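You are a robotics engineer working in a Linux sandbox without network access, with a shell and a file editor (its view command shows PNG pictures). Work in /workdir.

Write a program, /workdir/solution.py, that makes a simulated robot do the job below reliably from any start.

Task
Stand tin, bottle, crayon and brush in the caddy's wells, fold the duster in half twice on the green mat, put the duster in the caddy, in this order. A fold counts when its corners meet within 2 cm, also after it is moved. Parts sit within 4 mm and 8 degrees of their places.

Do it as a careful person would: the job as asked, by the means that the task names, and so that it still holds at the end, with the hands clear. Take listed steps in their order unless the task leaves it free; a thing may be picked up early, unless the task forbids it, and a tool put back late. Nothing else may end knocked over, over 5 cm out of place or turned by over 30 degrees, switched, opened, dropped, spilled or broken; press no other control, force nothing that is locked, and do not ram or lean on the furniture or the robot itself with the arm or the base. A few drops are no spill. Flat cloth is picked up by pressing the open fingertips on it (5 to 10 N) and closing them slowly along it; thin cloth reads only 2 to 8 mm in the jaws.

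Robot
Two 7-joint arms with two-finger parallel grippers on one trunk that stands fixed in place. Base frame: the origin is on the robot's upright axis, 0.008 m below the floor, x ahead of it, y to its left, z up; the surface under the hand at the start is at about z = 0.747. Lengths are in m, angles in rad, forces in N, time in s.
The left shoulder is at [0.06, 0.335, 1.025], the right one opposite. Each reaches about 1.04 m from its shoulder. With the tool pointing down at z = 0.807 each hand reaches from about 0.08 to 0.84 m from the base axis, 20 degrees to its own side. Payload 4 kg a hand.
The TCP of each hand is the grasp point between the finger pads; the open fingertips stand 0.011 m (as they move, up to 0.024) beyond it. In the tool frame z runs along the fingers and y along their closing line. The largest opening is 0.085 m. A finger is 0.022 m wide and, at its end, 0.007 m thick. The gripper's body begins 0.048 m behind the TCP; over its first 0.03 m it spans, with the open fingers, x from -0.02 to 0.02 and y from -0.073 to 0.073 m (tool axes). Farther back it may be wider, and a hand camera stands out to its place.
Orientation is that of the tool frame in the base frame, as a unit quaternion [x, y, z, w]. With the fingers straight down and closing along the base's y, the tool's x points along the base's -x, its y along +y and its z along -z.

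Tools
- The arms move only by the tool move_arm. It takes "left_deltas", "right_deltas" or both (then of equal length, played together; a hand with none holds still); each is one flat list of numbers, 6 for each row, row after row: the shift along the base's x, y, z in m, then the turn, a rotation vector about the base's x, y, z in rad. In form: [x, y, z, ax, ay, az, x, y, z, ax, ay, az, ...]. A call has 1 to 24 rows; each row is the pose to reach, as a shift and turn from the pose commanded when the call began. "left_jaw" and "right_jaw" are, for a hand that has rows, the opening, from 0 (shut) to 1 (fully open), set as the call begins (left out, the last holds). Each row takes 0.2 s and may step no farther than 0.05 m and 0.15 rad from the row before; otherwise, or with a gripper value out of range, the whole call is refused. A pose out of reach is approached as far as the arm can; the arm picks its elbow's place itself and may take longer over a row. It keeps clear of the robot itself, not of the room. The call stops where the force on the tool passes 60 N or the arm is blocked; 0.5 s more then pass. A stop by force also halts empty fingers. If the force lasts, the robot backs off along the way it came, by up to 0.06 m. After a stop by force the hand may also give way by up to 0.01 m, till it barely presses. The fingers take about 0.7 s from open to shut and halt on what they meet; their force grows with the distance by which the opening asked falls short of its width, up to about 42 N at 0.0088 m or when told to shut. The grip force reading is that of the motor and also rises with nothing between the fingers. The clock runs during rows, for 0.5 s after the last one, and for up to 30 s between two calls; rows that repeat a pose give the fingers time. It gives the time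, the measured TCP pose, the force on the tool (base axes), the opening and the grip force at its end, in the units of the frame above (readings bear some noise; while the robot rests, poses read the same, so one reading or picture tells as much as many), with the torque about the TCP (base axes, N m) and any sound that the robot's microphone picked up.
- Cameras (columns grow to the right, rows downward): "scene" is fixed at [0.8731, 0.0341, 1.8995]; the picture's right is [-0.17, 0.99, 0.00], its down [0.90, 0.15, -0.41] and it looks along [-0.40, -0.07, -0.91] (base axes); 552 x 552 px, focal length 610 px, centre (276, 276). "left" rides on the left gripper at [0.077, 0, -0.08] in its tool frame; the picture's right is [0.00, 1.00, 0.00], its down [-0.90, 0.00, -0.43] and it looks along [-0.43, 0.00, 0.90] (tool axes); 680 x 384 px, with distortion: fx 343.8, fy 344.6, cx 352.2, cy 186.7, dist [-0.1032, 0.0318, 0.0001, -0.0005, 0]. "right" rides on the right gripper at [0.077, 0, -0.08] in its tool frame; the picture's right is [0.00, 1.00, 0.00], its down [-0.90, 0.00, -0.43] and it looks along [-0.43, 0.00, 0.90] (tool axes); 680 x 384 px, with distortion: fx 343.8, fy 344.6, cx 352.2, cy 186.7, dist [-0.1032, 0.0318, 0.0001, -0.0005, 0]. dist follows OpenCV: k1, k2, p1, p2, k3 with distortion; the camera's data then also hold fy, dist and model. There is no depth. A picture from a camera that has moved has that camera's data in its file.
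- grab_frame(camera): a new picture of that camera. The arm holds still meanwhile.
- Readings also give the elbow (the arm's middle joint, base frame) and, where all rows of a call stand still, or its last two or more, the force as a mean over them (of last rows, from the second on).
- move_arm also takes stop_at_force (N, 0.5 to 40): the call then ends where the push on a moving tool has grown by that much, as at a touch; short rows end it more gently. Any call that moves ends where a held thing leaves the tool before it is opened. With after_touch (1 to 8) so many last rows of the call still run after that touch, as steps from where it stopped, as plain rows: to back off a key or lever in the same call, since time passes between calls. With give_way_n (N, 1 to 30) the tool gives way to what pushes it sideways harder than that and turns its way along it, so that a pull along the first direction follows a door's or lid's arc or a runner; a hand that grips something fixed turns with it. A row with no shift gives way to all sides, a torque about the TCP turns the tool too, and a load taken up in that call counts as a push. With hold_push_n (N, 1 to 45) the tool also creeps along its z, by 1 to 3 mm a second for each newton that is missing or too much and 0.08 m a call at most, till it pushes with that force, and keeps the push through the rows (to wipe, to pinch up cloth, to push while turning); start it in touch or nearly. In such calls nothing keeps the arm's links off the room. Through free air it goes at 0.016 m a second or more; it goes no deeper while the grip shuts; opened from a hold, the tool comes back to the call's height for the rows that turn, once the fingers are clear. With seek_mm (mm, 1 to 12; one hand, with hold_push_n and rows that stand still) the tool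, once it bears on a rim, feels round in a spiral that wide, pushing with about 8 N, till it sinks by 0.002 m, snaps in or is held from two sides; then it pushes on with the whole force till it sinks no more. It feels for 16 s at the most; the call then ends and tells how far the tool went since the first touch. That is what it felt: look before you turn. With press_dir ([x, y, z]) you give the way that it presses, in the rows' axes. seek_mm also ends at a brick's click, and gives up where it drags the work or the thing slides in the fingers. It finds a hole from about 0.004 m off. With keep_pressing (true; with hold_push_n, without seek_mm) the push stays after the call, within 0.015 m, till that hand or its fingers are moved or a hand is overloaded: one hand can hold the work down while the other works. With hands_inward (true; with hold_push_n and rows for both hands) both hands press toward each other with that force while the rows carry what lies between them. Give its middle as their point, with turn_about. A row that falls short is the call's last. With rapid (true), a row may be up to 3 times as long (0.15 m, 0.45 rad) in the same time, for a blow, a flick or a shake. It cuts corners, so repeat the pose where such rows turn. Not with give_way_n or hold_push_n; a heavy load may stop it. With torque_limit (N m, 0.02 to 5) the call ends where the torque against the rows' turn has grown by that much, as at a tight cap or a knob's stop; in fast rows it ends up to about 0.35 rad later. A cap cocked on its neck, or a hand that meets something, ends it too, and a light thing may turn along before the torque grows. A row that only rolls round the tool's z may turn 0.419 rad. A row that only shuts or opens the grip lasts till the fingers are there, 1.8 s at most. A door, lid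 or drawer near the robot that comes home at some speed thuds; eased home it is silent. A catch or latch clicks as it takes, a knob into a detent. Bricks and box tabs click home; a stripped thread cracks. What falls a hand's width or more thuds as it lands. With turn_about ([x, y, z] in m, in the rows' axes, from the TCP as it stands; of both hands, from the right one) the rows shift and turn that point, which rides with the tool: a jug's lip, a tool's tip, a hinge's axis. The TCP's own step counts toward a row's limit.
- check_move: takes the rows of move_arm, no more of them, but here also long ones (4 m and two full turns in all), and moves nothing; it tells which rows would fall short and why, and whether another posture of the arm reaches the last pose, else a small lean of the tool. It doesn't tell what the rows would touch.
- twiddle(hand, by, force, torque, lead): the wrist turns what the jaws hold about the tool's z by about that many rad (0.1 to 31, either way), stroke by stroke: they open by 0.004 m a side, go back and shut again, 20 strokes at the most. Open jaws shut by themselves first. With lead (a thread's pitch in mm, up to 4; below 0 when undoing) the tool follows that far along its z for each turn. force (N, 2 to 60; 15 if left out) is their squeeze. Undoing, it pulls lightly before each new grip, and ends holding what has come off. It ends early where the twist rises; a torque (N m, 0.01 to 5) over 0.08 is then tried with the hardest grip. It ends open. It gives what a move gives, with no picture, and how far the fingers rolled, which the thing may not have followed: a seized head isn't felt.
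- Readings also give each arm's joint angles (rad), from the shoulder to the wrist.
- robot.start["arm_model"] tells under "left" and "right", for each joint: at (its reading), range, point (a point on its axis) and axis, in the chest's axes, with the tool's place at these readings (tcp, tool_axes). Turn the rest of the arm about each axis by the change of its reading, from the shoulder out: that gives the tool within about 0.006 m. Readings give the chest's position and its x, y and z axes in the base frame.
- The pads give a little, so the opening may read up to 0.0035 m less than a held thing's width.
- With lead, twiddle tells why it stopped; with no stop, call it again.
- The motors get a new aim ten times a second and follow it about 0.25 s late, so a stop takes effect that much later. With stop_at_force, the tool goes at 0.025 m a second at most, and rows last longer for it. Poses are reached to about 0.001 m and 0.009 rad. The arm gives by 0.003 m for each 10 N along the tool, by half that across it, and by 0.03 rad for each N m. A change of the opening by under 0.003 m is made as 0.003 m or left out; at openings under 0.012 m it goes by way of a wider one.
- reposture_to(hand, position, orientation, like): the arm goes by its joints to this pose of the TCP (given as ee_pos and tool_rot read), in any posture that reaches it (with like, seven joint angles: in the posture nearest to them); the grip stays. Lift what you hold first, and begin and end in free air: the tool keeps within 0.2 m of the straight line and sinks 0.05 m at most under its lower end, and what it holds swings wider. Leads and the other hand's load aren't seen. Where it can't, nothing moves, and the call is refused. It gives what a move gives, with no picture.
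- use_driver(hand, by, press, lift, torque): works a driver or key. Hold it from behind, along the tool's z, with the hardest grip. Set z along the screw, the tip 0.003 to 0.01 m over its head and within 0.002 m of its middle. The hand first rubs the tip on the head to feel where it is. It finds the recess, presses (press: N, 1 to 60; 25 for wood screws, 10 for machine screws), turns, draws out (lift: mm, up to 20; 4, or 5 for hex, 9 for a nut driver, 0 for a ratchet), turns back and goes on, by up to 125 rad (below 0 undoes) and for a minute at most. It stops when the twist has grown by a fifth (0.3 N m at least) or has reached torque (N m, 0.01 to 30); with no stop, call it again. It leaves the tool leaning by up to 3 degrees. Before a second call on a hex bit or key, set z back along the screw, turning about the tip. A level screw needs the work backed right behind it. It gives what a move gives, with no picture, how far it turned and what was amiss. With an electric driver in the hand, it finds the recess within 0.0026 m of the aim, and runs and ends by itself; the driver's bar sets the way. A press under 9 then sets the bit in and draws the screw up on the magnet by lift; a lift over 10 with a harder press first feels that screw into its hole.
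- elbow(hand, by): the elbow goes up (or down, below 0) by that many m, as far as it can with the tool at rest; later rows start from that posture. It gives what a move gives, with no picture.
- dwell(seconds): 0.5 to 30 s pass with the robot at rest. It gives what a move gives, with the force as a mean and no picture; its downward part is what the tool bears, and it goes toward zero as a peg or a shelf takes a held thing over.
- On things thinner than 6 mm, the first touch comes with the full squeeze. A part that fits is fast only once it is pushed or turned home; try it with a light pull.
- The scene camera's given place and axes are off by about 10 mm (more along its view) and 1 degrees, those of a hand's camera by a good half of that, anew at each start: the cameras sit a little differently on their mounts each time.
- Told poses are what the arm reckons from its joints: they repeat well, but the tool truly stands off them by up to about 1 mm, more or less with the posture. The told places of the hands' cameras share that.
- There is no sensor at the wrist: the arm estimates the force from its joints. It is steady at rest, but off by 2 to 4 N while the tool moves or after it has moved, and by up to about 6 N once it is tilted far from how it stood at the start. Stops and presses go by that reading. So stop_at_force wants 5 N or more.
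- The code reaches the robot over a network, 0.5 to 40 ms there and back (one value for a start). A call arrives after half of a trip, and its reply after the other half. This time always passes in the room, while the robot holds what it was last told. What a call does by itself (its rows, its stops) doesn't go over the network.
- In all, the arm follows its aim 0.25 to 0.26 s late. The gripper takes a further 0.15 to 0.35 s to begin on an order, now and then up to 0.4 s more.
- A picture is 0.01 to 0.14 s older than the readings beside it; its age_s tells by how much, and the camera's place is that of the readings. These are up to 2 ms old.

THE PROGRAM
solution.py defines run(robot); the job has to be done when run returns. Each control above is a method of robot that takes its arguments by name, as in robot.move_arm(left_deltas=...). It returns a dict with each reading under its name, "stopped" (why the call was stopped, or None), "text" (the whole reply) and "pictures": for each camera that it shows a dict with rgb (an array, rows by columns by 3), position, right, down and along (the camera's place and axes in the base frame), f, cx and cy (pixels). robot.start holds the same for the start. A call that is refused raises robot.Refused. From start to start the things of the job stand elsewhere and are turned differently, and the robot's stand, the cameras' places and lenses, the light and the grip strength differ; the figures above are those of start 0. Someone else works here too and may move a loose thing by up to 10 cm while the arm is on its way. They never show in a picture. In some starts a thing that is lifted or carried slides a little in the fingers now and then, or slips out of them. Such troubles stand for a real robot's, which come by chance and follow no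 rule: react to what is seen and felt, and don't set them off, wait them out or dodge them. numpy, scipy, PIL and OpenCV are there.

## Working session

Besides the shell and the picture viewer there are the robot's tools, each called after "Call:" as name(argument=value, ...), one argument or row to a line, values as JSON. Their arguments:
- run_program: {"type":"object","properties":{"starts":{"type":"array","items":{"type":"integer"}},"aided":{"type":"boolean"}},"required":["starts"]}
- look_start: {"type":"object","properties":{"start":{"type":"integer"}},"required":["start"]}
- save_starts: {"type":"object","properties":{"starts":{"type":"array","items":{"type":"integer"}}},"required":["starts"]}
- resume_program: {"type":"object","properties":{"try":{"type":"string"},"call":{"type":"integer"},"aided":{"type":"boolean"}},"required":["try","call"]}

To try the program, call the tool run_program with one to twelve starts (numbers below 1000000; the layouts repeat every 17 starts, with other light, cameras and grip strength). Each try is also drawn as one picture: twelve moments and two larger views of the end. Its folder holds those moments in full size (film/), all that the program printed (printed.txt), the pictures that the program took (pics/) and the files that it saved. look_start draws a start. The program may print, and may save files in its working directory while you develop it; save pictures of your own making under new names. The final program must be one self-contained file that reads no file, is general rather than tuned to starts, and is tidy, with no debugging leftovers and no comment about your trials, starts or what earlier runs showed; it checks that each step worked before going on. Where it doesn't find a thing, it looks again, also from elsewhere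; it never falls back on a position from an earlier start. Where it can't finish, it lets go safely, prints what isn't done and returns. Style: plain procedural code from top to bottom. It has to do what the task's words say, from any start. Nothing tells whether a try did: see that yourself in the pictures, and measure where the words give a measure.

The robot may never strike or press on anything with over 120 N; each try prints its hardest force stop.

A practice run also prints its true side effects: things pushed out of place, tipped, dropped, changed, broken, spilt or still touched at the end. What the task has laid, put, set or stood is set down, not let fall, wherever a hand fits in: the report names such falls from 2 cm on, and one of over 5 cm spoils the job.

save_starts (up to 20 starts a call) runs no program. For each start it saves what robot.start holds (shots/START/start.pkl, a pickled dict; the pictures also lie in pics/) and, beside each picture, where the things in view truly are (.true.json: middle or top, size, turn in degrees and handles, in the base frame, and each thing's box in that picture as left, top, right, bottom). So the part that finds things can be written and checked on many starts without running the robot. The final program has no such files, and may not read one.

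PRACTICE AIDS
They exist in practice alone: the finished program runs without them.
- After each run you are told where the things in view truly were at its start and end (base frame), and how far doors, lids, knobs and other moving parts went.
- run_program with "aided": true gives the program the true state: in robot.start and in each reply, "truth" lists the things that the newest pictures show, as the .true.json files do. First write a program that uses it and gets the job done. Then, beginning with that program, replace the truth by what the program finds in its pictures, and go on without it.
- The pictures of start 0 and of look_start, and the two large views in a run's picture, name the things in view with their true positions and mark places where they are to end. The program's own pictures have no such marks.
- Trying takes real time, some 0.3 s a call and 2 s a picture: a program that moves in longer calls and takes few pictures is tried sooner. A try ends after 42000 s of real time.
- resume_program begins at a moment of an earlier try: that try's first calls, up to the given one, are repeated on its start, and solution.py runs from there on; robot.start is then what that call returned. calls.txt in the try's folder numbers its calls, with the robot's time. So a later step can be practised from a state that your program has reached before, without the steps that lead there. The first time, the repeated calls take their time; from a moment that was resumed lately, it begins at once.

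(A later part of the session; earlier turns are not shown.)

```bash
cd /workdir; cat dev/h_fold.py dev/z_run.py dev/x_dbg.py
```

```text
# ---------------------------------------------------------------- folding the duster

def bounds(sight, along):
    """The middle of the smallest rectangle round the outline, that of its axes which is nearest to `along`, and its size along and across that."""
    angle = np.radians(cv2.minAreaRect((1000 * sight["line"][:, :2]).astype(np.float32))[2])
    frame = [0, 0, bearing(along) + wrap(angle - bearing(along), np.pi / 2)]
    points = local(frame, sight["line"])
    return placed(frame, (points.min(0) + points.max(0)) / 2), heading(frame[2]), np.ptp(points, axis=0)[:2]


def fold_once(tips):
    """Lift the open duster by its middle line, so that its halves hang together, and lay them down as one.

    The crease comes toward the robot, and the right hand keeps hold of it. Gives the sight of it and the way the crease faces, or None."""
    centre = at_height(workplace([0.56, 0.19, 0], 0.04), 0)
    middles = (tips + np.roll(tips, 1, 0)) / 2
    k = np.argmax(local(S["work"], middles)[:, 1])
    line = middles[k] - middles[k - 2]
    along, crease = unit(line + np.cross(UP, middles[k - 1] - middles[k - 3])), -heading(bearing(centre + [0.2, 0, 0]))
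    spin = wrap(bearing(crease) - np.pi / 2 - bearing(along))
    ridges = {hand: (tips.mean(0) - SENSE[hand] * (line @ along / 2 - 0.035) * along, bearing(along)) for hand in HANDS}
    if not (take_cloth(ridges, spin, either_way=False) and lay_out(HANDS, spin, centre + 0.06 * crease, crease, SIDE / 2 - 0.02, comb=0.04, roll=0.45, over=0.01)):
        return None
    release(["left"], 0.045 * crease)
    travel("left", *overlook("left", centre), JAW)
    sight = read_duster([look("left")], centre, 0.36)
    if sight["area"] < 0.38 * SIDE ** 2:
        return None
    _, crease, size = bounds(sight, crease)
    print('FOLD1', size.round(3), 'area %.3f' % (sight["area"] / SIDE ** 2), gaps())  # DBG
    return (sight, crease) if np.hypot(2 * size[0] - SIDE, size[1] - SIDE) < 0.03 else None


def farthest(line, out):
    """The tip of an outline along `out`; where two layers end a little apart, the point between their tips."""
    return np.mean([line[np.argmax(line @ heading(bearing(out) + aside))] for aside in (-0.5, 0.5)], 0)


def corner_of(hand, near, first, second):
    """The outermost corner of the layers near this place along two directions, from the hand's camera; or None."""
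    line = read_duster([look(hand)], near, 0.08)["line"]
    if not len(line):
        return None
    line = line[np.linalg.norm(line - line[np.argmax(line @ (first + second))], axis=1) < 0.035]
    return at_height((line @ first).max() * first + (line @ second).max() * second, 0)


def corner_on_pad(hand, out):
    """How far the corner that lies on the finger toward `out` reaches up its pad, and beyond its middle; or None."""
    (place, axes), view = tool_pose(hand), look(hand)
    beyond, depth = [each.ravel() for each in np.meshgrid(np.arange(-0.004, 0.045, 0.0005), np.arange(0.004, 0.04, 0.0005))]
    pad = np.stack([beyond, np.full_like(depth, np.sign(axes[:, 1] @ out) * (opening(hand) / 2 - 0.002)), tip_reach(opening(hand)) - depth], 1)
    cloth = sample(colours(view)["cloth"], project(view, place + pad @ axes.T)) > 0.9
    k = np.argmax(np.where(cloth, beyond + depth, -1))
    return (depth[k], beyond[k]) if cloth.sum() > 100 else None


def scoop_pose(spot, along, out, height=0.002, width=JAW):
    """The tool pose that leans toward `out`, with its camera toward `along` and its lower fingertip at the spot."""
    axes = turn(SCOOP * np.cross(UP, out)) @ tool_axes(bearing(along))
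    return tip_pose(spot - width / 2 * np.cos(SCOOP) * out, height, axes, width)


def scoop_jaws(hand, spot, along, out, width):
    """Bring the jaws to this opening in steps, the lower finger staying at the spot."""
    for step in np.linspace(opening(hand), width, int(abs(width - opening(hand)) / 0.015) + 2)[1:]:
        if step > opening(hand):
            go(hand, *scoop_pose(spot, along, out, 0.004, step))
        set_jaw(hand, step, wait=2 if step else 4)
        go(hand, *scoop_pose(spot, along, out, 0.004, step))


def trace_crease(corner, along, out):
    """Let the crease run through the right hand's opened fingers up to this corner, and close on it there."""
    spot = corner - 0.016 * out - 0.018 * along
    held = at_height(fingertips("right"), 0)
    scoop_jaws("right", held, along, out, 0.028)
    if not go("right", *scoop_pose(spot - 0.05 * along, along, out, width=0.028), speed=0.06, wait=1):
        return False
    corner = corner_of("right", corner, along, out)
    if corner is None:
        return False
    spot += ((corner - spot) @ along - 0.018) * along
    go("right", *scoop_pose(spot, along, out, width=0.028), speed=0.04, wait=1)
    S['oc']('crease', "right")  # DBG
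    scoop_jaws("right", spot, along, out, 0.0)
    return holds_cloth("right", TWO_LAYERS)


def trace_hem(spot, corner, along, out):
    """Slip a finger of the left hand under the hem where it is raised, run it along to the corner, and close on both layers.

    Gives where the corner is in the fingers, as corner_on_pad does."""
    way_in = [scoop_pose(spot + step, along, out, height) for step, height in (
        (0.08 * out, 0.1), (0.06 * out, 0.02), (0.04 * out, 0.002), (0.0, 0.002), (0.025 * along, 0.002))]
    if not (travel("left", *way_in[0], JAW) and move(speed=0.07, wait=1, left=way_in[1:])):
        return None
    corner = corner_of("left", corner, along, out)
    if corner is None:
        return None
    spot = corner - 0.012 * along - 0.015 * out
    grip = go("left", *scoop_pose(spot, along, out), speed=0.04, wait=1) and corner_on_pad("left", out)
    S['oc']('traced %s' % mm(grip or 0), "left")  # DBG
    if grip:
        scoop_jaws("left", spot, along, out, 0.0)
    return grip if holds_cloth("left", TWO_LAYERS) else None


def fold_again(sight, crease):
    """Take the left end of the halved duster by its crease and its loose corners, and turn that half over onto the other.

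    Tells whether the hands held it all the way."""
    way = np.cross(UP, crease)
    closed, loose, target = [farthest(sight["line"], unit(out)) for out in (crease - way, -crease - way, way - crease)]
    oc = watcher(target, way)  # DBG
    S['oc'] = oc  # DBG

    def axes(hand, angle):
        if hand == "left":
            return turn((0.6 * np.cos(angle) + 0.15) * np.cross(way, UP)) @ tool_axes(bearing(-crease))
        return turn(0.65 * np.cross(UP, crease)) @ tool_axes(bearing(-way) - angle)

    def turn_over(marks):
        goals = {"left": target - (np.clip(grip[0], 0.012, 0.021) - 0.008) * way + grip[1] * crease, "right": target - 0.017 * way + (SIDE / 2 - 0.028) * crease}
        return move(speed=0.08, wait=1, **{hand: [
            reaching_pose(hand, starts[hand] + part * (goals[hand] - starts[hand]), height, axes(hand, angle))
            for part, height, angle in marks] for hand in HANDS}) and all(map(holds_cloth, HANDS))

    travel("left", *scoop_pose(closed - 0.14 * way - 0.08 * crease, -crease, -way, 0.15))
    if not trace_crease(closed, -way, crease):
        return False
    starts = {"right": fingertips("right") + 0.01 * way - 0.02 * crease}
    go("right", *reaching_pose("right", starts["right"], 0.065, axes("right", 0.3)), speed=0.05, wait=1)
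    grip = trace_hem(starts["right"] - 0.018 * crease, loose, -crease, -way)
    if not grip:
        return False
    oc('closed', 'left')  # DBG
    starts["left"] = fingertips("left")
    if not turn_over([(0.15, 0.045, 1.0), (0.35, 0.085, 1.4), (0.55, 0.095, 1.9), (0.75, 0.07, 2.4), (0.88, 0.04, 2.8)]):
        return False
    target = corner_of("left", target, way, -crease)
    oc('aim %s' % target, 'left')  # DBG
    if target is None or not turn_over([(1.0, 0.005, 3.14)]):
        return False
    oc('down', 'left')  # DBG
    set_jaw("right", 0.016)
    go("right", *reaching_pose("right", fingertips("right") + 0.02 * crease, 0.01, axes("right", 3.14), 0.016), speed=0.05)
    go("right", *reaching_pose("right", fingertips("right") + 0.03 * crease + 0.02 * way, 0.05, axes("right", 3.14), 0.016), speed=0.05)
    oc('right off', 'left')  # DBG
    park("right")
    shift("left", 0.003 * UP, width=0.014, wait=4)
    go("left", *reaching_pose("left", fingertips("left") + 0.012 * way, 0.04, axes("left", 3.14), 0.016), speed=0.05)
    oc('away', 'left')  # DBG
    return True


def turn_duster(middle, goal):
    """Press the left hand's open fingertips on the folded duster's middle, and slide it to the goal with a quarter turn to the right."""
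    width, yaw = 0.07, bearing(middle - SHOULDER["left"]) + np.pi / 4
    park("right")
    if travel("left", *reaching_pose("left", middle, 0.03, tool_axes(yaw), width), width):
        go("left", *reaching_pose("left", middle, 0.006, tool_axes(yaw), width), speed=0.05)
        move(wait=4, **PRESS, **standing(["left"]))
        move(speed=0.04, **PRESS, left=[reaching_pose("left", middle + part * (goal - middle), 0.003, tool_axes(yaw - part * np.pi / 2), width)
                                        for part in np.linspace(0.05, 1, 20)])
    shift("left", 0.045 * UP, speed=0.08)


def take_folded(sight, near):
    """Raise the folded duster's near left corner with the left hand, run a finger of the right under the hems to the loose corners, and close on them.

    Tells whether the right hand holds all four."""
    way = np.cross(UP, near)
    out, along = unit(near + way), unit(way - near)
    closed, corner = farthest(sight["line"], -along), farthest(sight["line"], out)
    oc = watcher(corner, way)  # DBG
    park("left")
    waiting = corner - 0.06 * way + 0.07 * near
    reposture("right", *scoop_pose(waiting, way, near, 0.13), like=[0.9, 0.6, 0.0, 2.0, -1.0, -0.5, -1.4])
    if not (go("right", *scoop_pose(waiting, way, near, 0.08), JAW) and nip_corner("left", closed, -along, -out)):
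        return False
    oc('nipped', 'left')  # DBG
    held, axes = closed + 0.035 * way - 0.018 * near, turn(0.65 * np.cross(way, UP)) @ tool_axes(bearing(-near) + 0.3)
    go("left", *reaching_pose("left", held, 0.065, axes), speed=0.05, wait=1)
    oc('raised', 'right', 0.12)  # DBG
    entry = held + 0.022 * way
    if not (holds_cloth("left") and move(speed=0.06, wait=1, right=[scoop_pose(entry + step, way, near, height) for step, height in (
            (0.07 * near + 0.02 * way, 0.02), (0.05 * near, 0.002), (0.0, 0.002), (0.0, 0.002), (0.025 * way, 0.002))])):
        shift("right", 0.04 * way + 0.01 * near + 0.003 * UP, speed=0.08)
        return False
    oc('under', 'right', 0.1)  # DBG
    corner = corner_of("right", corner, way, near)
    if corner is None:
        return False
    spot = corner - 0.024 * out
    move(speed=0.04, wait=1, right=[scoop_pose(spot - 0.015 * way, way, near)])
    oc('nearly', 'right')  # DBG
    move(speed=0.04, wait=1, right=[scoop_pose(spot, along, out)])
    print('on pad', mm(corner_on_pad("right", out) or 0)); oc('traced', 'right')  # DBG
    scoop_jaws("right", spot, along, out, 0.0)
    oc('shut', 'right')  # DBG
    go("left", *reaching_pose("left", closed + 0.02 * along, 0.008, axes), speed=0.05)
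    set_jaw("left", 0.016)
    shift("left", -0.04 * way + 0.03 * UP, speed=0.06)
    park("left")
    if not (holds_cloth("right") and carry_cloth(["right"], [(spot - 0.025 * out, 0.045, 0.0, 0.5 * along)], speed=0.06, wait=1)):
        return False
    view = look("right")
    left_lying = sample(colours(view)["cloth"], project(view, level_grid(spot - 0.004 * out, 0.008, 0.002, 0.001))).mean()
    oc('lifted %.2f' % left_lying, 'right', 0.1)  # DBG
    if left_lying > 0.3:
        go("right", *scoop_pose(spot, along, out, 0.006, 0.0), speed=0.06)
    return left_lying <= 0.3


def lay_in_tray(out):
    """Hang the folded duster from the held corner, which points along `out`, and draw it into the tray over a corner of the rim.

    Tells whether it lies there as it was folded."""
    hold, length, tray = at_height(fingertips("right"), 0), SIDE / np.sqrt(2) - 0.028, placed(S["caddy"], TRAY)
    direction = max((heading(S["caddy"][2] + quarter * np.pi / 4) for quarter in (1, 3)), key=lambda each: each @ out)
    lifts = [(hold - back * out, height, 0.0, roll * np.cross(UP, out)) for back, height, roll in (
        (0.01, 0.07, 0.4), (0.09, length, 0.1), (0.1, length + 0.1, 0.0))]
    spin = wrap(bearing(direction) - bearing(out))
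    if not (carry_cloth(["right"], lifts, speed=0.08, wait=2) and lay_out(
            ["right"], spin, tray + 0.076 * direction, direction, length, roll=0.4, floor=TRAY_FLOOR + 0.002, over=0.08)):
        return False
    snap('right', fingertips('right'), 0.1); print('LAID', opening('right'), gaps())  # DBG
    release(["right"], 0.025 * direction)
    sight = see_duster(tray)
    size, reach = bounds(sight, direction)[2], np.abs(local(S["caddy"], sight["line"]) - TRAY)[:, :2].max()
    print('STOWED', size.round(3), 'area %.3f' % (sight["area"] / SIDE ** 2), gaps(), round(reach, 3), 'off', mm(local([*tray[:2], bearing(direction)], bounds(sight, direction)[0])), 'turn %.0f' % np.degrees(wrap(bearing(bounds(sight, direction)[1]) - S["caddy"][2], np.pi / 2)))  # DBG
    print('   own', own(direction))  # DBG
    return np.abs(size - SIDE / 2).max() < 0.025 and reach < TRAY_HALF + 0.008


def stow_duster(sight, crease):
    """Take the twice folded duster off the mat and lay it in the tray. Tells whether it lies there as it was folded."""
    for attempt in range(5):
        sight = see_duster(sight["line"].mean(0))
        middle, crease, size = bounds(sight, crease)
        print('FOLD2', size.round(3), 'area %.3f' % (sight["area"] / SIDE ** 2), gaps(), own(np.cross(UP, crease)))  # DBG
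        if np.abs(size - SIDE / 2).max() > 0.018:
            return False
        if attempt == 0:
            turn_duster(middle, at_height(workplace(middle, 0.04), 0))
        elif take_folded(sight, crease):
            return lay_in_tray(unit(crease + np.cross(UP, crease)))
        else:
            put_down()
        check_caddy([0, 0, CADDY_TOP])
    return False


def put_duster_away():
    """Spread the duster, fold it twice and stow it; where a step goes wrong, begin again with spreading it."""
    S["work"] = workplace([0.53, 0.12, 0], 0.07)
    print('CLOTH', S["work"].round(3))  # DBG
    for attempt in range(8):
        tips = spread_duster(np.vstack([S["heap"], at_height(S["work"], 0)]).mean(0), anew=attempt > 0)
        print('FLAT', S["now"]["time"])  # DBG
        halved = fold_once(tips)
        if halved and fold_again(*halved) and stow_duster(*halved):
            return
        print('REDO', S["now"]["time"], [opening(h) for h in HANDS]); peek()  # DBG
        put_down()
        if S["now"]["time"] > S.get('redo', 1e9): break  # DBG
    raise RuntimeError("the duster would not stay folded")


# ---------------------------------------------------------------- the job

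def give_up():
    """Lower what the hands still hold till it bears, and let go of it."""
    for hand in HANDS:
        if ONE_LAYER < opening(hand) < 0.06:
            shift(hand, min(S["table"] + 0.01 - fingertips(hand)[2], 0) * UP, stop_at_force=6)
            let_go(hand, opening(hand))


def run(robot):
    S.clear()
    S.update(robot=robot, now=robot.start, table=TABLE_GUESS, poses={}, mount={camera: np.zeros(6) for camera in HANDS + ("scene",)})
    S.update(limit=1300, redo=1100, n=turn_number())  # DBG
    to_do = [f"stand the {name} in its well" for name in THINGS] + ["fold the duster twice and put it in the caddy"]
    try:
        learn_bench()
        for name in THINGS:
            stand_thing(name)
            to_do.pop(0)
        put_duster_away()
        to_do.pop(0)
        to_do += [f"stand the {name} in its well" for name in THINGS if not stands_in_well(name)]
    except (RuntimeError, robot.Refused) as trouble:
        print("Stopped:", trouble)
        give_up()
    except Exception:  # DBG
        import traceback; traceback.print_exc(file=LOG); traceback.print_exc()  # DBG
    for hand in HANDS:
        park(hand)
    for step in to_do:
        print("Not done:", step)
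    save()  # DBG


import pickle, time, sys
PICS = []
NAMES = {'tin': 'wax tin', 'bottle': 'oil bottle', 'crayon': 'filler crayon', 'brush': 'buffing brush'}
np.set_printoptions(suppress=True, linewidth=200)
def keep(view, reply):
    f = sys._getframe(2); tags = []
    while f is not None and len(tags) < 3: tags.append(f.f_code.co_name); f = f.f_back
    PICS.append(dict(view, truth=reply.get('truth'), tag='<'.join(tags), t=S['now']['time'], S={k: (dict(v) if isinstance(v, dict) else v) for k, v in S.items() if k not in ('robot', 'now', 'truth', 'oc')}))
    for t in reply.get('truth') or []:
        S.setdefault('truth', {})[t['name'] + ('' if 'centre' in t else ' top')] = t
def tr(name, key=None):
    t = S.get('truth', {}).get(NAMES.get(name, name))
    if t is None: return np.nan if key else ''
    return np.array(t[key]) if key else ' '.join(str(t[k]) for k in ('centre', 'yaw', 'tilt', 'own_corners', 'lies_open') if k in t)
def save():
    pickle.dump(PICS, open('pics.pkl', 'wb'))
def say(tag, h):
    n = S['now']
    extra = [l for l in n['text'].split('\n') if not l.startswith(('left_', 'right_', 'time', 'chest', 'left joints', 'right joints'))]
    print(tag, n['time'], h, n[h + '_ee_pos'], 'F', n[h + '_ft_force'], 'w', n[h + '_gripper_width'], 'gf', n[h + '_gripper_force'], 'q', np.round(n[h + '_joint angles'], 1).tolist(), [e[:150] for e in extra] or '')
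_print = print
LOG = open('log.txt', 'w')
def print(*a):
    _print('%3d' % len(PICS), *a, file=LOG, flush=True)

MOVES = open('moves.txt', 'w')
def trace(paths):
    n = S['now']
    for h in paths: _print(len(PICS), n['time'], h, n[h + '_ee_pos'], np.round(n[h + '_joint angles'], 1).tolist(), n[h + '_ft_force'], n[h + '_gripper_width'], file=MOVES, flush=True)

def ortho(views, centre, half, n=360):
    g = level_grid(centre, half, 2 * half / n, 0.001)[:n, :n][::-1, ::-1]
    num = den = 0
    for k, v in enumerate(views):
        px = project(v, g); w = (sample(unhidden(v), px) + 1e-3) * sample(np.ones(v['rgb'].shape[:2]), px) * (1 if k == 0 else 1e-2)
        num = num + sample(v['rgb'], px) * w[..., None]; den = den + w[..., None]
    a = np.ascontiguousarray((num / np.maximum(den, 1e-9)).astype(np.uint8))
    return a, lambda p: (int((centre[1] + half - p[1]) / (2 * half) * n - .5), int((centre[0] + half - p[0]) / (2 * half) * n - .5))
def sketch(s, centre, half):
    if half > .3 and len(s['line']): centre = (s['line'].max(0) + s['line'].min(0)) / 2; half = max(.13, np.ptp(s['line'], axis=0).max() / 2 + .03)
    a, px = ortho(s['views'], centre, half)
    for p in s['line'][::2]: cv2.circle(a, px(p), 0, (0, 255, 255))
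    for c in s['corners']: cv2.circle(a, px(c['tip']), 3, (255, 0, 0)); cv2.putText(a, '%d' % (100 * c['rating']), px(c['tip']), 0, .45, (255, 255, 255))
    oc = tr('duster', 'own_corners')
    if np.ndim(oc):
        for p in oc: cv2.drawMarker(a, px(p), (0, 0, 255), cv2.MARKER_CROSS, 7)
        for c in s['corners']:
            if c['rating'] > .08: print('      corner', c['tip'][:2].round(3), 'r %.2f' % c['rating'], np.round(c['info'], 1), np.round(c['lengths'], 2), 'd %.0f' % (1000 * np.linalg.norm(oc - c['tip'], axis=1).min()))
    print('  duster area %.4f' % s['area'], tr('duster'))
    cv2.putText(a, str(len(PICS)), (3, 14), 0, .5, (255, 255, 255))
    cv2.imwrite('d%03d.png' % len(PICS), a[..., ::-1])
def peek():
    a = look('scene')['rgb']; a = cv2.resize(a[60:500, 80:520], (360, 360), interpolation=cv2.INTER_AREA)
    print('  peek', [opening(h) for h in HANDS], tr('duster'))
    cv2.putText(a, str(len(PICS)), (3, 14), 0, .5, (255, 255, 255)); cv2.imwrite('d%03d.png' % len(PICS), a[..., ::-1])
def resume(robot):
    import glob
    d = min((pickle.load(open(f, 'rb')) for f in glob.glob('/workdir/dev/rp/*.pkl')), key=lambda d: abs(d['t'] - robot.start['time']) / 100 + np.linalg.norm(d['p'] - robot.start['left_ee_pos']))
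    S.clear(); S.update(d['S']); S.update(robot=robot, now=robot.start); S.setdefault('grip', {})
def snap(hand, p, half=0.06):
    v = look(hand); c = project(v, p); r = int(half * v['f'] / np.linalg.norm(p - v['position']))
    a = cv2.getRectSubPix(v['rgb'], (2 * r, 2 * r), (float(c[0]), float(c[1]))); a = cv2.resize(a, (360, 360), interpolation=cv2.INTER_CUBIC)
    cv2.putText(a, str(len(PICS)), (3, 14), 0, .5, (255, 255, 255)); cv2.imwrite('d%03d.png' % len(PICS), a[..., ::-1])
def gaps():
    c = tr('duster', 'own_corners')
    if not np.ndim(c): return ''
    return 'gaps %s z %s' % ([int(1000 * np.linalg.norm(c[i] - c[j])) for i, j in ((0, 1), (2, 3), (1, 2), (3, 0), (0, 2), (1, 3))], (1000 * (c[:, 2] - S['table'])).round())
def mm(a): return np.round(1000 * np.array(a)).astype(int)
def peek():
    v = look('scene'); p = tr('duster', 'centre'); c = project(v, p); r = int(0.22 * v['f'] / np.linalg.norm(p - v['position']))
    a = cv2.getRectSubPix(v['rgb'], (2 * r, 2 * r), (float(c[0]), float(c[1]))); a = cv2.resize(a, (360, 360), interpolation=cv2.INTER_CUBIC)
    print('  peek', [opening(h) for h in HANDS], gaps())
    cv2.putText(a, str(len(PICS)), (3, 14), 0, .5, (255, 255, 255)); cv2.imwrite('d%03d.png' % len(PICS), a[..., ::-1])
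def own(out):
    c = tr('duster', 'own_corners')
    return mm(local([*c.mean(0)[:2], bearing(out)], c)).tolist() if np.ndim(c) else ''
def turn_number():
    import os
    k = len(os.listdir('/workdir/dev/count')); open('/workdir/dev/count/%d' % k, 'w'); return k
def watcher(origin, way):
    frame = [*origin[:2], bearing(way)]
    def oc(tag, hand='scene', half=0.07):
        peek() if hand == 'scene' else snap(hand, fingertips(hand), half)
        c = tr('duster', 'own_corners')
        print('  ', tag, mm(local(frame, c)).tolist() if np.ndim(c) else '', [opening(h) for h in HANDS])
    return oc
def kinks():
    c = tr('duster', 'own_corners')
    if not np.ndim(c): return ''
    d = c[0] - c.mean(0)
    r = min((least_squares(lambda p: (p[:2] + SIDE / 2 ** .5 * np.array([heading(p[2] + sg * k * np.pi / 2)[:2] for k in range(4)]) - c[:, :2]).ravel(), np.r_[c.mean(0)[:2], bearing(d)], loss='cauchy', f_scale=.005) for sg in (1, -1)), key=lambda r: r.cost)
    return ' '.join('%d/%d' % (1000 * e, 1000 * z) for e, z in zip(np.linalg.norm(r.fun.reshape(4, 2), axis=1), c[:, 2] - S['table']))
def peek():
    v = look('scene'); p = tr('duster', 'centre'); p = p if np.ndim(p) else at_height(S['work'], 0); c = project(v, p); r = int(0.25 * v['f'] / np.linalg.norm(p - v['position']))
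    a = cv2.getRectSubPix(v['rgb'], (2 * r, 2 * r), (float(c[0]), float(c[1]))); a = cv2.resize(a, (360, 360), interpolation=cv2.INTER_CUBIC)
    print('  peek', [opening(h) for h in HANDS], gaps())
    cv2.putText(a, str(len(PICS)), (3, 14), 0, .5, (255, 255, 255)); cv2.imwrite('d%03d.png' % len(PICS), a[..., ::-1])
def show(tag, p):
    v = PICS[-1]; a = v['rgb'].copy(); c = tr('duster', 'own_corners')
    if np.ndim(c):
        for q in project(v, c): cv2.drawMarker(a, (int(q[0]), int(q[1])), (0, 0, 255), cv2.MARKER_CROSS, 7)
    if p is not None: cv2.circle(a, tuple(int(x) for x in project(v, p)), 4, (255, 0, 0))
    print('  ', tag, None if p is None else mm(p - S['table'] * UP), '' if p is None or not np.ndim(c) else 'err %s next %d' % (mm(p - c[np.argmin(c[:, 2])]), 1000 * np.diff(np.sort(c[:, 2]))[0]), [opening(h) for h in HANDS])
    a = np.ascontiguousarray(a[:360, 172:532][::(1 if v['down'][2] < 0.5 else -1), ::(1 if v['down'][2] < 0.5 else -1)]); cv2.putText(a, '%d %s' % (len(PICS), tag), (3, 14), 0, .5, (255, 255, 255)); cv2.imwrite('d%03d.png' % len(PICS), a[..., ::-1])
VARS = [dict(pitch=0.75, depth=0.02, gape=0.03, off=0.05), dict(pitch=0.4, depth=0.015, gape=0.04, off=0.05), dict(pitch=0.75, depth=0.01, gape=0.04, off=0.05)]
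def fan():
    r = fingertips('right'); v = look('right')
    a = np.ascontiguousarray(v['rgb'][:360, 172:532]); c = tr('duster', 'own_corners')
    if np.ndim(c):
        for q in project(v, c): cv2.drawMarker(a, (int(q[0]) - 172, int(q[1])), (0, 0, 255), cv2.MARKER_CROSS, 7)
        print('FAN', mm(local([*r[:2], wrist_yaw("right") - np.pi / 2], c)).tolist())
    cv2.putText(a, str(len(PICS)), (3, 14), 0, .5, (255, 255, 255)); cv2.imwrite('d%03d.png' % len(PICS), a[..., ::-1])
    return True
```

```bash
cd /workdir; cat dev/g_air.py dev/g_spread.py
```

```text
# ---------------------------------------------------------------- shaking the duster out

def hem_ridges(sight):
    """Places just inside the outline, each with the bearing that leads inward; first those likeliest to be on a bare hem, a little way from a corner."""
    line, choices = sight["line"], []
    shades = [cv2.GaussianBlur(contrast_image(view), (0, 0), 1.0) for view in sight["views"]]
    for i in range(0, len(line), 4):
        middle, along, stray = fit_line(np.take(line, i + np.arange(-13, 14), axis=0, mode="wrap"))
        inward = np.cross(UP, along)
        patch = middle + np.array([a * along + b * inward for a in np.arange(-0.026, 0.027, 0.003) for b in np.arange(0.006, 0.03, 0.003)])
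        uneven = np.mean([np.linalg.norm(sample(shade, project(view, patch)).std(0)) for view, shade in zip(sight["views"], shades)])
        nearness = max((np.sqrt(corner["rating"]) * np.interp(np.linalg.norm(middle - corner["tip"]), [0.04, 0.07, 0.11, 0.14], [0, 1, 1, 0])
                        for corner in sight["corners"] if max(unit(middle - corner["tip"]) @ side for side in corner["sides"]) > 0.97), default=0.0)
        choices.append(((0.1 + nearness) / np.sqrt(1 + (stray / 0.001) ** 2 + (uneven / 4) ** 2), middle + 0.017 * inward, bearing(-inward)))
    return [choice[1:] for choice in sorted(choices, key=lambda choice: -choice[0])]


def side_pose(point, around, distance, dip=0.0):
    """The pose from which the right hand's camera, beneath the hand, looks across at the point from this far and this far around."""
    axes = tool_axes(0.3 * around - np.pi / 2, dip - LEVEL)
    return point - distance * heading(np.pi / 2 + around) + (0.2 * dip - 0.06) * UP - axes @ [0.077, 0, -0.08], axes


def hanging_cloth(view):
    """1 where the duster shows in a picture taken across the room, whose grey walls give the white balance."""
    if "hanging" not in view:
        rgb = cv2.GaussianBlur(view["rgb"].astype(np.float32) / 255, (0, 0), 0.7)
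        _, sat, value = cv2.split(cv2.cvtColor(rgb, cv2.COLOR_RGB2HSV))
        grey = np.median(np.vstack([rgb[(sat < 0.3) & (value > 0.2) & (value < 0.9)], np.ones((1, 3), np.float32)]), 0)
        hue, sat, _ = cv2.split(cv2.cvtColor(rgb / grey, cv2.COLOR_RGB2HSV))
        view["hanging"] = (hue + 8 * sat > 43.5) & (hue < 70) & (sat > 0.2)
    return view["hanging"]


def lowest_point(views, centre, half, step):
    """The lowest point of the hanging duster within this box, as all these pictures agree on it; or None."""
    grid = centre + np.stack(np.meshgrid(*[np.arange(-each, each + step / 2, step) for each in half], indexing="ij"), -1)
    solid = np.all([sample(hanging_cloth(view), project(view, grid)) > 0.1 for view in views], 0)
    points = grid[solid & largest_patch(ndimage.binary_dilation(solid))]
    if len(points) < 50 or points[:, 2].min() < grid[..., 2].min() + step:
        return None
    return points[points[:, 2] < points[:, 2].min() + 0.003].mean(0)


def corner_width(view, middle):
    """How broad the lowest corner of the duster that hangs about this point looks from the side."""
    tip = lowest_point([view], middle, (0.15, 0, 0.16), 0.003)
    show('scan', tip)  # DBG
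    if tip is None:
        return np.inf
    return 0.001 * sample(hanging_cloth(view), project(view, tip + 0.025 * UP + np.outer(np.arange(-0.05, 0.05, 0.001), [1, 0, 0]))).sum()


def take_lowest_corner(place):
    """Turn the duster that hangs from the left hand over this place till its lowest corner is edge on, and close the right hand on that.

    Tells whether it holds it."""
    def turn_to(yaw, wait):
        return carry_cloth(["left"], [(place, HANG, yaw - wrist_yaw("left"), 0.0)], wait=wait)

    middle, axes, widths = at_height(place, 0.32), tool_axes(-np.pi / 2, -LEVEL), {}
    reposture("right", *side_pose(middle, 0.0, 0.34), like=[0.0, 0.6, 0.0, 1.7, -1.4, 1.5, -0.6])
    for yaw in HANGING_YAWS:
        if not turn_to(yaw, 2):
            return False
        widths[yaw] = corner_width(look("right"), middle)
    print('   widths', np.round(list(widths.values()), 3))  # DBG
    for yaw in sorted(widths, key=widths.get)[:3]:
        if not (go("right", *side_pose(middle, 0.0, 0.34), JAW) and turn_to(yaw, 6)):
            return False
        views = [look("right")]
        tip = lowest_point(views, middle, (0.15, 0, 0.16), 0.003)
        show('far', tip)  # DBG
        if tip is None:
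            return False
        for around, dip in ((0.55, 0.25), (0.0, 0.6), (-0.55, 0.25)):
            go("right", *side_pose(tip, around, 0.25, dip), wait=2)
            views.append(look("right"))
        for short in (0.07, 0.0):
            tip = lowest_point(views + ([] if short else [look("right")]), tip, (0.09, 0.11, 0.07), 0.002)
            if tip is None or not go("right", *holding_at(tip + (0.015 - short / 3) * UP + (0.035 - short) * axes[:, 2], axes), speed=0.12, wait=2):
                return False
        look("right"); show('in jaws', tip)  # DBG
        set_jaw("right", 0.03, wait=3)
        look("right"); show('half', tip)  # DBG
        set_jaw("right", 0.0)
        print('ACT', 'c' if holds_cloth("right") else 'o', opening("right"))  # DBG
        if holds_cloth("right"):
            return True
    return False


def holding_at(point, axes):
    """The tool pose that has the shut fingertips at this point."""
    return point - tip_reach(0) * axes[:, 2], axes


def hand_over(top):
    """Raise the right hand's corner to this point, the duster's other end coming down, and let that go.

    The right hand ends pointing so far down that one hem hangs straight from its fingertips. Tells whether it held."""
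    upper, lower = fingertips("left"), fingertips("right")
    scale = min(np.linalg.norm(upper - lower) / 0.285, 1.0)
    aside, bow = top + scale * np.array([-0.05, 0.2, -0.16]), scale * np.array([-0.06, 0.08, 0])
    if not move(speed=0.16, wait=1,
                left=[holding_at((upper + aside) / 2 + bow, tool_axes(-0.5, 0.7)), holding_at(aside, tool_axes(-1.0, 0.7))],
                right=[holding_at((lower + top) / 2, turn([LEVEL, 0, 0]) @ tool_axes(0.0)), holding_at(top, tool_axes(np.pi / 2, STOOP))]):
        return False
    set_jaw("left", JAW)
    shift("left", [0.02, 0.05, 0.06])
    return holds_cloth("right")


def run_down_hem():
    """Put the left hand's fingers loosely round the hem under the right hand's corner, slide them down to the next corner and close them.

    Tells whether both hands hold."""
    def oc(tag):  # DBG
        look("left"); show(tag, None); c = tr('duster', 'own_corners'); p, a = tool_pose("left")  # DBG
        if np.ndim(c): print('      C', mm((c[np.argmax(c[:, 2])] - fingertips("right")) @ tool_pose("right")[1]), 'BD', mm((c[np.argsort(c[:, 2])[1:3]] - fingertips("left")) @ a).tolist())  # DBG
    corner, hem = fingertips("right") + np.array([[0.015, 0, -0.033], [-0.011, 0, -0.005]]) @ tool_pose("right")[1].T
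    entry, axes = hem + [0, -0.019, -0.018], tool_axes(-np.pi / 2, LEVEL)
    if not go("left", *holding_at(entry + [0, 0.11, 0], axes), 0.04, wait=3):
        return False
    if not go("left", *holding_at(entry, axes), speed=0.08, wait=1):
        return False
    oc('round')  # DBG
    set_jaw("left", 0.007)
    for point in (entry - 0.05 * UP, corner + [0, 0.045, 0.035 - SIDE]):
        if not any(go("left", *holding_at(point, axes), 0.007, speed=0.07) for _ in range(3)):
            return False
    set_jaw("left", 0.0)
    oc('shut')  # DBG
    return all(map(holds_cloth, HANDS))


def lay_by_hem():
    """Swing the hem that the hands hold from upright to level, lay the duster out away from the robot, and let go.

    The left hand holds some way inside the hem, so it keeps lower in the air and farther back on the mat."""
    work, ahead = S["work"], heading(S["work"][2])
    chord, start = fingertips("left") - fingertips("right"), (fingertips("left") + fingertips("right")) / 2
    steps = [(start + part * (placed(work, [-0.12, 0, 0.42]) - start), part, UP) for part in np.linspace(0, 1, 7)[1:]]
    drops = [(placed(work, [0.135 - back, 0, height]), 1.0, outside) for back, height, outside in (
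        (0.35, 0.33, UP), (0.33, 0.29, UP), (0.24, 0.22, UP), (0.02, 0.03, ahead), (0.0, 0.012, ahead))]
    for marks in (steps, drops):
        paths = {hand: [] for hand in HANDS}
        for middle, part, outside in marks:
            level = np.cross(UP, ahead) - 0.17 * outside
            half = np.linalg.norm(chord) / 2 * unit(np.sin(part * np.pi / 2) * level + np.cos(part * np.pi / 2) * unit(chord))
            lean = STOOP * np.cross(heading(np.pi / 2 - part * np.pi / 4), UP)
            for hand, axes in (("left", tool_axes(part * work[2] - np.pi / 2, LEVEL * (1 - part))),
                               ("right", turn(lean) @ tool_axes(np.pi / 2 + part * (work[2] - 0.75 * np.pi)))):
                point = middle - SENSE[hand] * half
                paths[hand].append(reaching_pose(hand, point, point[2] - S["table"] - 0.006, axes) if part > 0.6 else holding_at(point, axes))
        if not (move(speed=0.1, wait=2, **paths) and all(map(holds_cloth, HANDS))):
            return
    release(["left"], 0.05 * ahead)


def shake_out(spot, ridge):
    """Hang the duster from this place, take its lowest corner and the next one, and lay it out by the hem between them."""
    place = at_height([0.56, max(S["work"][1] - 0.05, 0.1)], 0)
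    park("right")
    if (take_cloth({"left": (spot, ridge)}, 0.0, either_way=False) and hang_up(["left"], HANGING_YAWS[0] - wrist_yaw("left"), place, HANG)
            and take_lowest_corner(place) and hand_over(place + [-0.08, 0, 0.51]) and run_down_hem()):
        print('ACT h')  # DBG
        lay_by_hem()


# ---------------------------------------------------------------- spreading the duster

def corner_toward(sight, out):
    """The corner at which the outline reaches farthest along `out`, or None where it ends blunt."""
    farthest = (sight["line"] @ out).max(initial=-1)
    pointed = [corner for corner in sight["corners"] if corner["pointed"] and corner["tip"] @ out > farthest - 0.008 and corner["inward"] @ out < -0.85]
    return max(pointed, key=lambda corner: corner["rating"], default=None)


def fetch_duster(sight):
    """Lift the duster by any place at which the fingers have room, and lay it on the workplace."""
    spots = level_grid(sight["line"].mean(0), 0.2, 0.015, 0).reshape(-1, 3)
    border = sight["line"][:, :2].astype(np.float32)
    inside = np.array([cv2.pointPolygonTest(border, (float(x), float(y)), True) for x, y, _ in spots])
    for spot in spots[np.argsort(-inside)[:np.sum(inside > 0.012)]]:
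        for hand in sorted(HANDS, key=lambda each: np.linalg.norm(spot - SHOULDER[each])):
            for ridge in bearing(spot - SHOULDER[hand]) + np.array([0, 0.8, -0.8]):
                if ground(spot) < CADDY_TOP and pinch_axes(hand, spot, ridge) is not None:
                    print('   fetch', hand)  # DBG
                    park(other_hand(hand))
                    if take_cloth({hand: (spot, ridge)}, 0.0):
                        direction = heading(S["work"][2] + 0.8)
                        lay_out([hand], 0.0, at_height(S["work"], 0) + 0.19 * direction, direction, 0.24, over=0.18)
                    return


def lay_anew(sight, choice):
    """Shake the duster out, lifting it by one of the best places at its edge; where the left hand finds none, fetch it first."""
    ridges = [(spot, ridge) for spot, ridge in hem_ridges(sight) if abs(wrap(ridge - bearing(spot - SHOULDER["left"]) + 0.25)) < 2.6
              and not ground(spot) and pinch_axes("left", spot, ridge, either_way=False) is not None]
    if len(ridges) > 5:
        shake_out(*ridges[2 * choice])
    else:
        fetch_duster(sight)
    put_down()


def put_down():
    """Lay down what the hands still hold of the duster, let go, and draw the fingers out of it.

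    An empty hand close by comes down with the other, as the duster may be caught on it."""
    holding = [hand for hand in HANDS if holds_cloth(hand)]
    held = fingertips(holding[-1]) if holding else at_height(S["work"], 0)
    hands = [hand for hand in HANDS if np.linalg.norm((fingertips(hand) - held)[:2]) < 0.32]
    if held[2] > S["table"] + 0.11 or ground(held):
        move(wait=3, jaws={other_hand(holding[-1]): 0.03}, **standing(HANDS))
        way = 0.13 if local(S["work"], held)[0] < 0.06 else -0.13
        marks = [(held, np.clip(held[2] - S["table"], 0.3, 0.45)), (placed(S["work"], [-way, 0, 0]), 0.3), (placed(S["work"], [way, 0, 0]), 0.012)]
        move(speed=0.15, **{hand: [reaching_pose(hand, spot - SENSE[hand] * (len(hands) - 1) * np.array([0, 0.11, 0]), height, tool_axes(-0.8 * SENSE[hand]))
                                   for spot, height in marks] for hand in hands})
    elif held[2] > S["table"] + 0.02:
        move(speed=0.08, **{hand: [reaching_pose(hand, fingertips(hand), 0.01, tool_pose(hand)[1])] for hand in holding})
    unpinch(HANDS)


def diagonals(sight):
    """The four directions in which the corners of a nearly open duster should point, anticlockwise."""
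    angle = np.radians(cv2.minAreaRect((1000 * sight["line"][:, :2]).astype(np.float32))[2])
    return [heading(angle + np.pi / 4 + quarter * np.pi / 2) for quarter in range(4)]


def dog_ear(sight, out):
    """For the corner of the nearly open duster that should point along `out`: where it is folded, how deep, and the way it unfolds."""
    line = sight["line"]
    line = line[np.linalg.norm(line - line[np.argmax(line @ out)], axis=1) < 0.12]
    frame = [0, 0, bearing(out) - np.pi / 4]
    square = placed(frame, local(frame, line).max(0))
    gaps = np.linalg.norm(line - square, axis=1)
    near = line[gaps < gaps.min() + 0.004].mean(0)
    return near, gaps.min(), unit((square - near) * [1, 1, 0] + 0.01 * out)


def pull_flat(ways):
    """Draw two opposite corners apart, each from a start to an end."""
    ways = dict(zip(hands_for(ways[0][0], ways[1][0]), ways))
    travel_both({hand: touch_pose(hand, ways[hand][0], 0.12) for hand in HANDS}, 0.0)
    drag(ways)


def spread_duster(centre, anew):
    """Get the duster to lie open and flat on the mat; with `anew` it is laid out at least once. Gives its corners, anticlockwise."""
    pulls, misses = 0, 0
    rim = placed(S["caddy"], outline(*CADDY_HALF, 0, 0, 0.01)[0])
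    for round_ in range(ROUNDS):
        if S["now"]["time"] > S.get('limit', 1e9): break  # DBG
        sight = see_duster(centre)
        centre, outs, share = sight["line"].mean(0), diagonals(sight), sight["area"] / SIDE ** 2
        corners = [corner_toward(sight, out) for out in outs]
        ears = [dog_ear(sight, out) for out in outs]
        tips = np.array([corner["tip"] if corner else near + depth * out for corner, (near, depth, out) in zip(corners, ears)])
        folded = [0.0 if corner else ear[1] for corner, ear in zip(corners, ears)]
        sides = np.linalg.norm(tips - np.roll(tips, 1, 0), axis=1)
        spans = np.linalg.norm(tips[:2] - tips[2:], axis=1)
        lenience = 0.002 * min(misses, 6)
        free = sight["clear"].all() and np.linalg.norm(sight["line"][:, None] - rim, axis=-1).min() > 0.03
        nearly = free and not anew and share > 0.82 and max(folded) < 0.012 + lenience
        print('ROUND', round_, S["now"]["time"], 'area %.2f' % share, ''.join(str(int(bool(c))) for c in corners), 'h', mm([end_height(sight["views"], ear[0], out) for ear, out in zip(ears, outs)]), 'depth', mm([e[1] for e in ears]), mm(sides), mm(spans), free, kinks() if share > .8 else '')  # DBG
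        if nearly and share > 0.96 - 4 * lenience and sides.min() > SIDE - 0.008 - lenience and np.ptp(spans) < 0.008 + lenience:
            return tips
        if nearly and pulls < 2:
            ways = [(tip - (0.021 + depth) * out, tips.mean(0) + (SIDE / np.sqrt(2) - 0.019 - depth) * out)
                    for tip, depth, out in zip(tips, folded, outs)]
            for first in np.argsort(spans):
                pull_flat(ways[first::2])
            pulls, misses = pulls + 1, misses + pulls
        else:
            lay_anew(sight, round_ % 3)
            centre, anew, pulls, misses = at_height(S["work"], 0), False, 0, misses + (share > 0.88)
    raise RuntimeError("the duster would not lie flat")
```

```bash
cd /workdir; sed -n 80,142p dev/d_stand.py; cat dev/off2.py dev/s.py dev/sub.py dev/chk.py; ls runs | tail -30; df -h . | tail -1
```

```text
def note_duster(views):
    """Remember where the duster lies, so that the fingers keep off it."""
    grid = level_grid(S["mat"], 0.55, 0.004, 0.008)
    on_mat = (np.abs(local(S["mat"], grid)[..., :2]) < MAT_HALF).all(-1)
    patch = largest_patch(ndimage.binary_opening((colour_map(views, "yellow", grid)[0] > 0.7) & on_mat, np.ones((2, 2))))
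    heights = np.minimum(ndimage.distance_transform_edt(patch) * 0.006, 0.05)
    S["heap"] = (grid + heights[..., None] * UP)[::2, ::2][patch[::2, ::2]]


# ---------------------------------------------------------------- standing the things in their wells

def well_place(name, height):
    return placed(S["caddy"], [THINGS[name]["well"], WELL_ROW, height])


def obstacles(name):
    """Points on the other things, the caddy and the duster."""
    points = [body(THINGS[other], pose) for other, pose in S["poses"].items() if other != name and pose is not None]
    caddy = [outline(*CADDY_HALF, 0, z, 0.008)[0] for z in (0.01, CADDY_TOP - 0.002)]
    caddy += [[[x, y, CADDY_TOP - 0.002] for x in np.linspace(-0.11, 0.11, 23) for y in (0.078, 0.1, 0.125)]]
    return np.vstack(points + [placed(S["caddy"], np.vstack(caddy)), S["heap"]])


def clearance(place, axes, width, points):
    """How far the gripper and its camera stay from these points."""
    tip, inner = tip_reach(width), width / 2
    own = (points - place) @ axes
    own[:, 1] = np.abs(own[:, 1])
    boxes = np.array([[[-0.011, inner - 0.008, tip - 0.016], [0.011, inner + 0.010, tip]],
                      [[-0.012, inner - 0.008, tip - 0.036], [0.012, inner + 0.018, tip - 0.016]],
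                      [[-0.02, 0.0, -0.08], [0.02, max(inner + 0.034, 0.062), tip - 0.05]],
                      [[-0.02, inner, tip - 0.05], [0.02, inner + 0.034, tip - 0.036]],
                      [[-0.047, 0.0, -0.3], [0.047, 0.064, -0.07]],
                      [[0.04, 0.0, -0.18], [0.11, 0.04, -0.068]]])[:, :, None]
    return np.linalg.norm(np.maximum(np.maximum(boxes[:, 0] - own, own - boxes[:, 1]), 0), axis=-1).min()


def grips(thing, pose, lean):
    """The tool poses with this lean that hold the thing by two opposite sides, as (place, axes, width)."""
    top, radius = thing["profile"][-1][0], max(row[1] for row in thing["profile"])
    upright = abs(pose[1][2, 2]) > 0.7
    if any(thing["core"]):
        yaws = bearing(pose[1][:, 0]) + np.pi / 2 * np.array([0, 1, 2, 3] if upright else [1, 3])
    else:
        yaws = np.arange(24) * np.pi / 12 if upright else bearing(pose[1][:, 2]) + np.array([0, np.pi])
    for yaw in yaws:
        axes = tool_axes(yaw, lean)
        width = 2 * (radius + np.abs(axes[:, 1] @ pose[1])[:2] @ thing["core"])
        dip = 0.011 * abs(np.sin(lean))
        if top > 0.04:
            spot, beyond = pose[0] + 0.039 * pose[1][:, 2], 0.010
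        else:
            spot, beyond = pose[0] + (0.0205 + dip * upright) * pose[1][:, 2], 0.0045
        lowest = body(thing, pose)[:, 2].min() + 0.0015
        spot[2] += max(0, lowest - (spot[2] - beyond * np.cos(lean) - dip))
        yield spot + (beyond - tip_reach(width)) * axes[:, 2], axes, width


def merit(hand, place, axes, width, points):
    """How good a tool pose is for taking or leaving a thing; below 0 it can't be used."""
    if not (in_reach(hand, place, axes) and in_reach(hand, place + 0.09 * UP, axes)):
        return -1.0
import pickle,cv2,numpy as np,glob,re,sys
np.set_printoptions(suppress=True,linewidth=200,precision=4)
src=''.join(open(f).read() for f in sorted(glob.glob('/workdir/dev/[a-h]_*.py')))
exec('\n'.join(l for l in src.split('\n') if not l.endswith('# DBG')))
def load(R):
    return pickle.load(open(glob.glob('/workdir/runs/%s*/pics.pkl'%R)[0],'rb'))
def use(p): S.update(p['S']); return p
import sys,glob,re
for R in sorted(glob.glob('/workdir/runs/%s*'%sys.argv[1])):
    o=[];v=''
    for l in open(R+'/log.txt'):
        if ' V {' in l: v=l.split('V ')[1].strip()
        elif 'CLOTH' in l: o=[]
        elif 'ROUND' in l: o.append(' '+re.search(r'area (\S+)',l).group(1).replace('0.','').replace('1.0','10'))
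        elif 'by hem' in l: o.append('O' if 'over' in l else 'H')
        elif 'kite' in l: m=re.search(r'kite \[\[ *(\d+)',l); o.append('K'+(m.group(1)[:2] if m else '-'))
        elif 'fetch' in l: o.append('F')
        elif 'ACT' in l: o.append(l.split('ACT')[1].split()[0])
        elif 'pinched' in l and ', 0.0)' in l: o.append('x')
        elif 'left the tool' in l: o.append('!')
        elif '!stop' in l and o: o.append('#')
        elif '!short' in l and o and o[-1]!='~': o.append('~')
        elif 'FOLD1' in l or 'FOLD2' in l or 'STOWED' in l: o.append('\n       %s:%s %s'%(l.split()[0],l.split()[1],(re.findall(r'\[[^]]*\]',l)[0]+str(re.findall(r'gaps \[[^]]*\]',l)))))
        elif 'REDO' in l: o.append(' REDO\n     ')
        elif 'CYCLE' in l: o.append(' <%d>\n   '%l.count('True'))
        elif 'Stopped' in l or 'Error' in l: o.append(' '+l.strip()[:50])
    print(R[14:],v,''.join(o))
def sub(f,a,b):
    f='/workdir/dev/'+f;s=open(f).read(); assert s.count(a)==1,(f,a[:60],s.count(a)); open(f,'w').write(s.replace(a,b))
def redef(f,name,b):
    import re
    f='/workdir/dev/'+f;s=open(f).read();m=re.search(r'^def %s\(.*?(?=\n\n\n|\n*\Z)'%name,s,re.S|re.M);assert m,name
    t=s[:m.start()]+b.strip('\n')+s[m.end():] if b else s[:m.start()]+s[m.end():].lstrip('\n')
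    open(f,'w').write(t)
import ast,builtins,sys
t=ast.parse(open('/workdir/solution.py').read())
names=set(dir(builtins))
for n in ast.walk(t):
    if isinstance(n,(ast.FunctionDef,ast.ClassDef)): names.add(n.name)
    if isinstance(n,(ast.Import,ast.ImportFrom)): names|={(a.asname or a.name).split('.')[0] for a in n.names}
for n in t.body:
    if isinstance(n,ast.Assign): names|={m.id for m in ast.walk(n) if isinstance(m,ast.Name) and isinstance(m.ctx,ast.Store)}
for f in t.body:
    if isinstance(f,ast.FunctionDef):
        loc={m.id for m in ast.walk(f) if isinstance(m,ast.Name) and isinstance(m.ctx,ast.Store)}|{m.arg for m in ast.walk(f) if isinstance(m,ast.arg)}|{m.name for m in ast.walk(f) if isinstance(m,ast.ExceptHandler)}
        bad={m.id for m in ast.walk(f) if isinstance(m,ast.Name)}-loc-names
        if bad: print('UNDEFINED',f.name,bad)
113_start157
113_start158
113_start159
113_start160
113_start165
113_start166
114_start157
115_start159
116_start159
117_start157
118_start159
119_start159
120_start159
121_start159
122_start159
123_start157
124_start159
125_start170
125_start171
125_start172
125_start173
125_start174
125_start175
125_start176
125_start177
125_start178
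125_start179
125_start182
125_start183
126_start179
/dev/vda        252G   16G   67G  19% /
```

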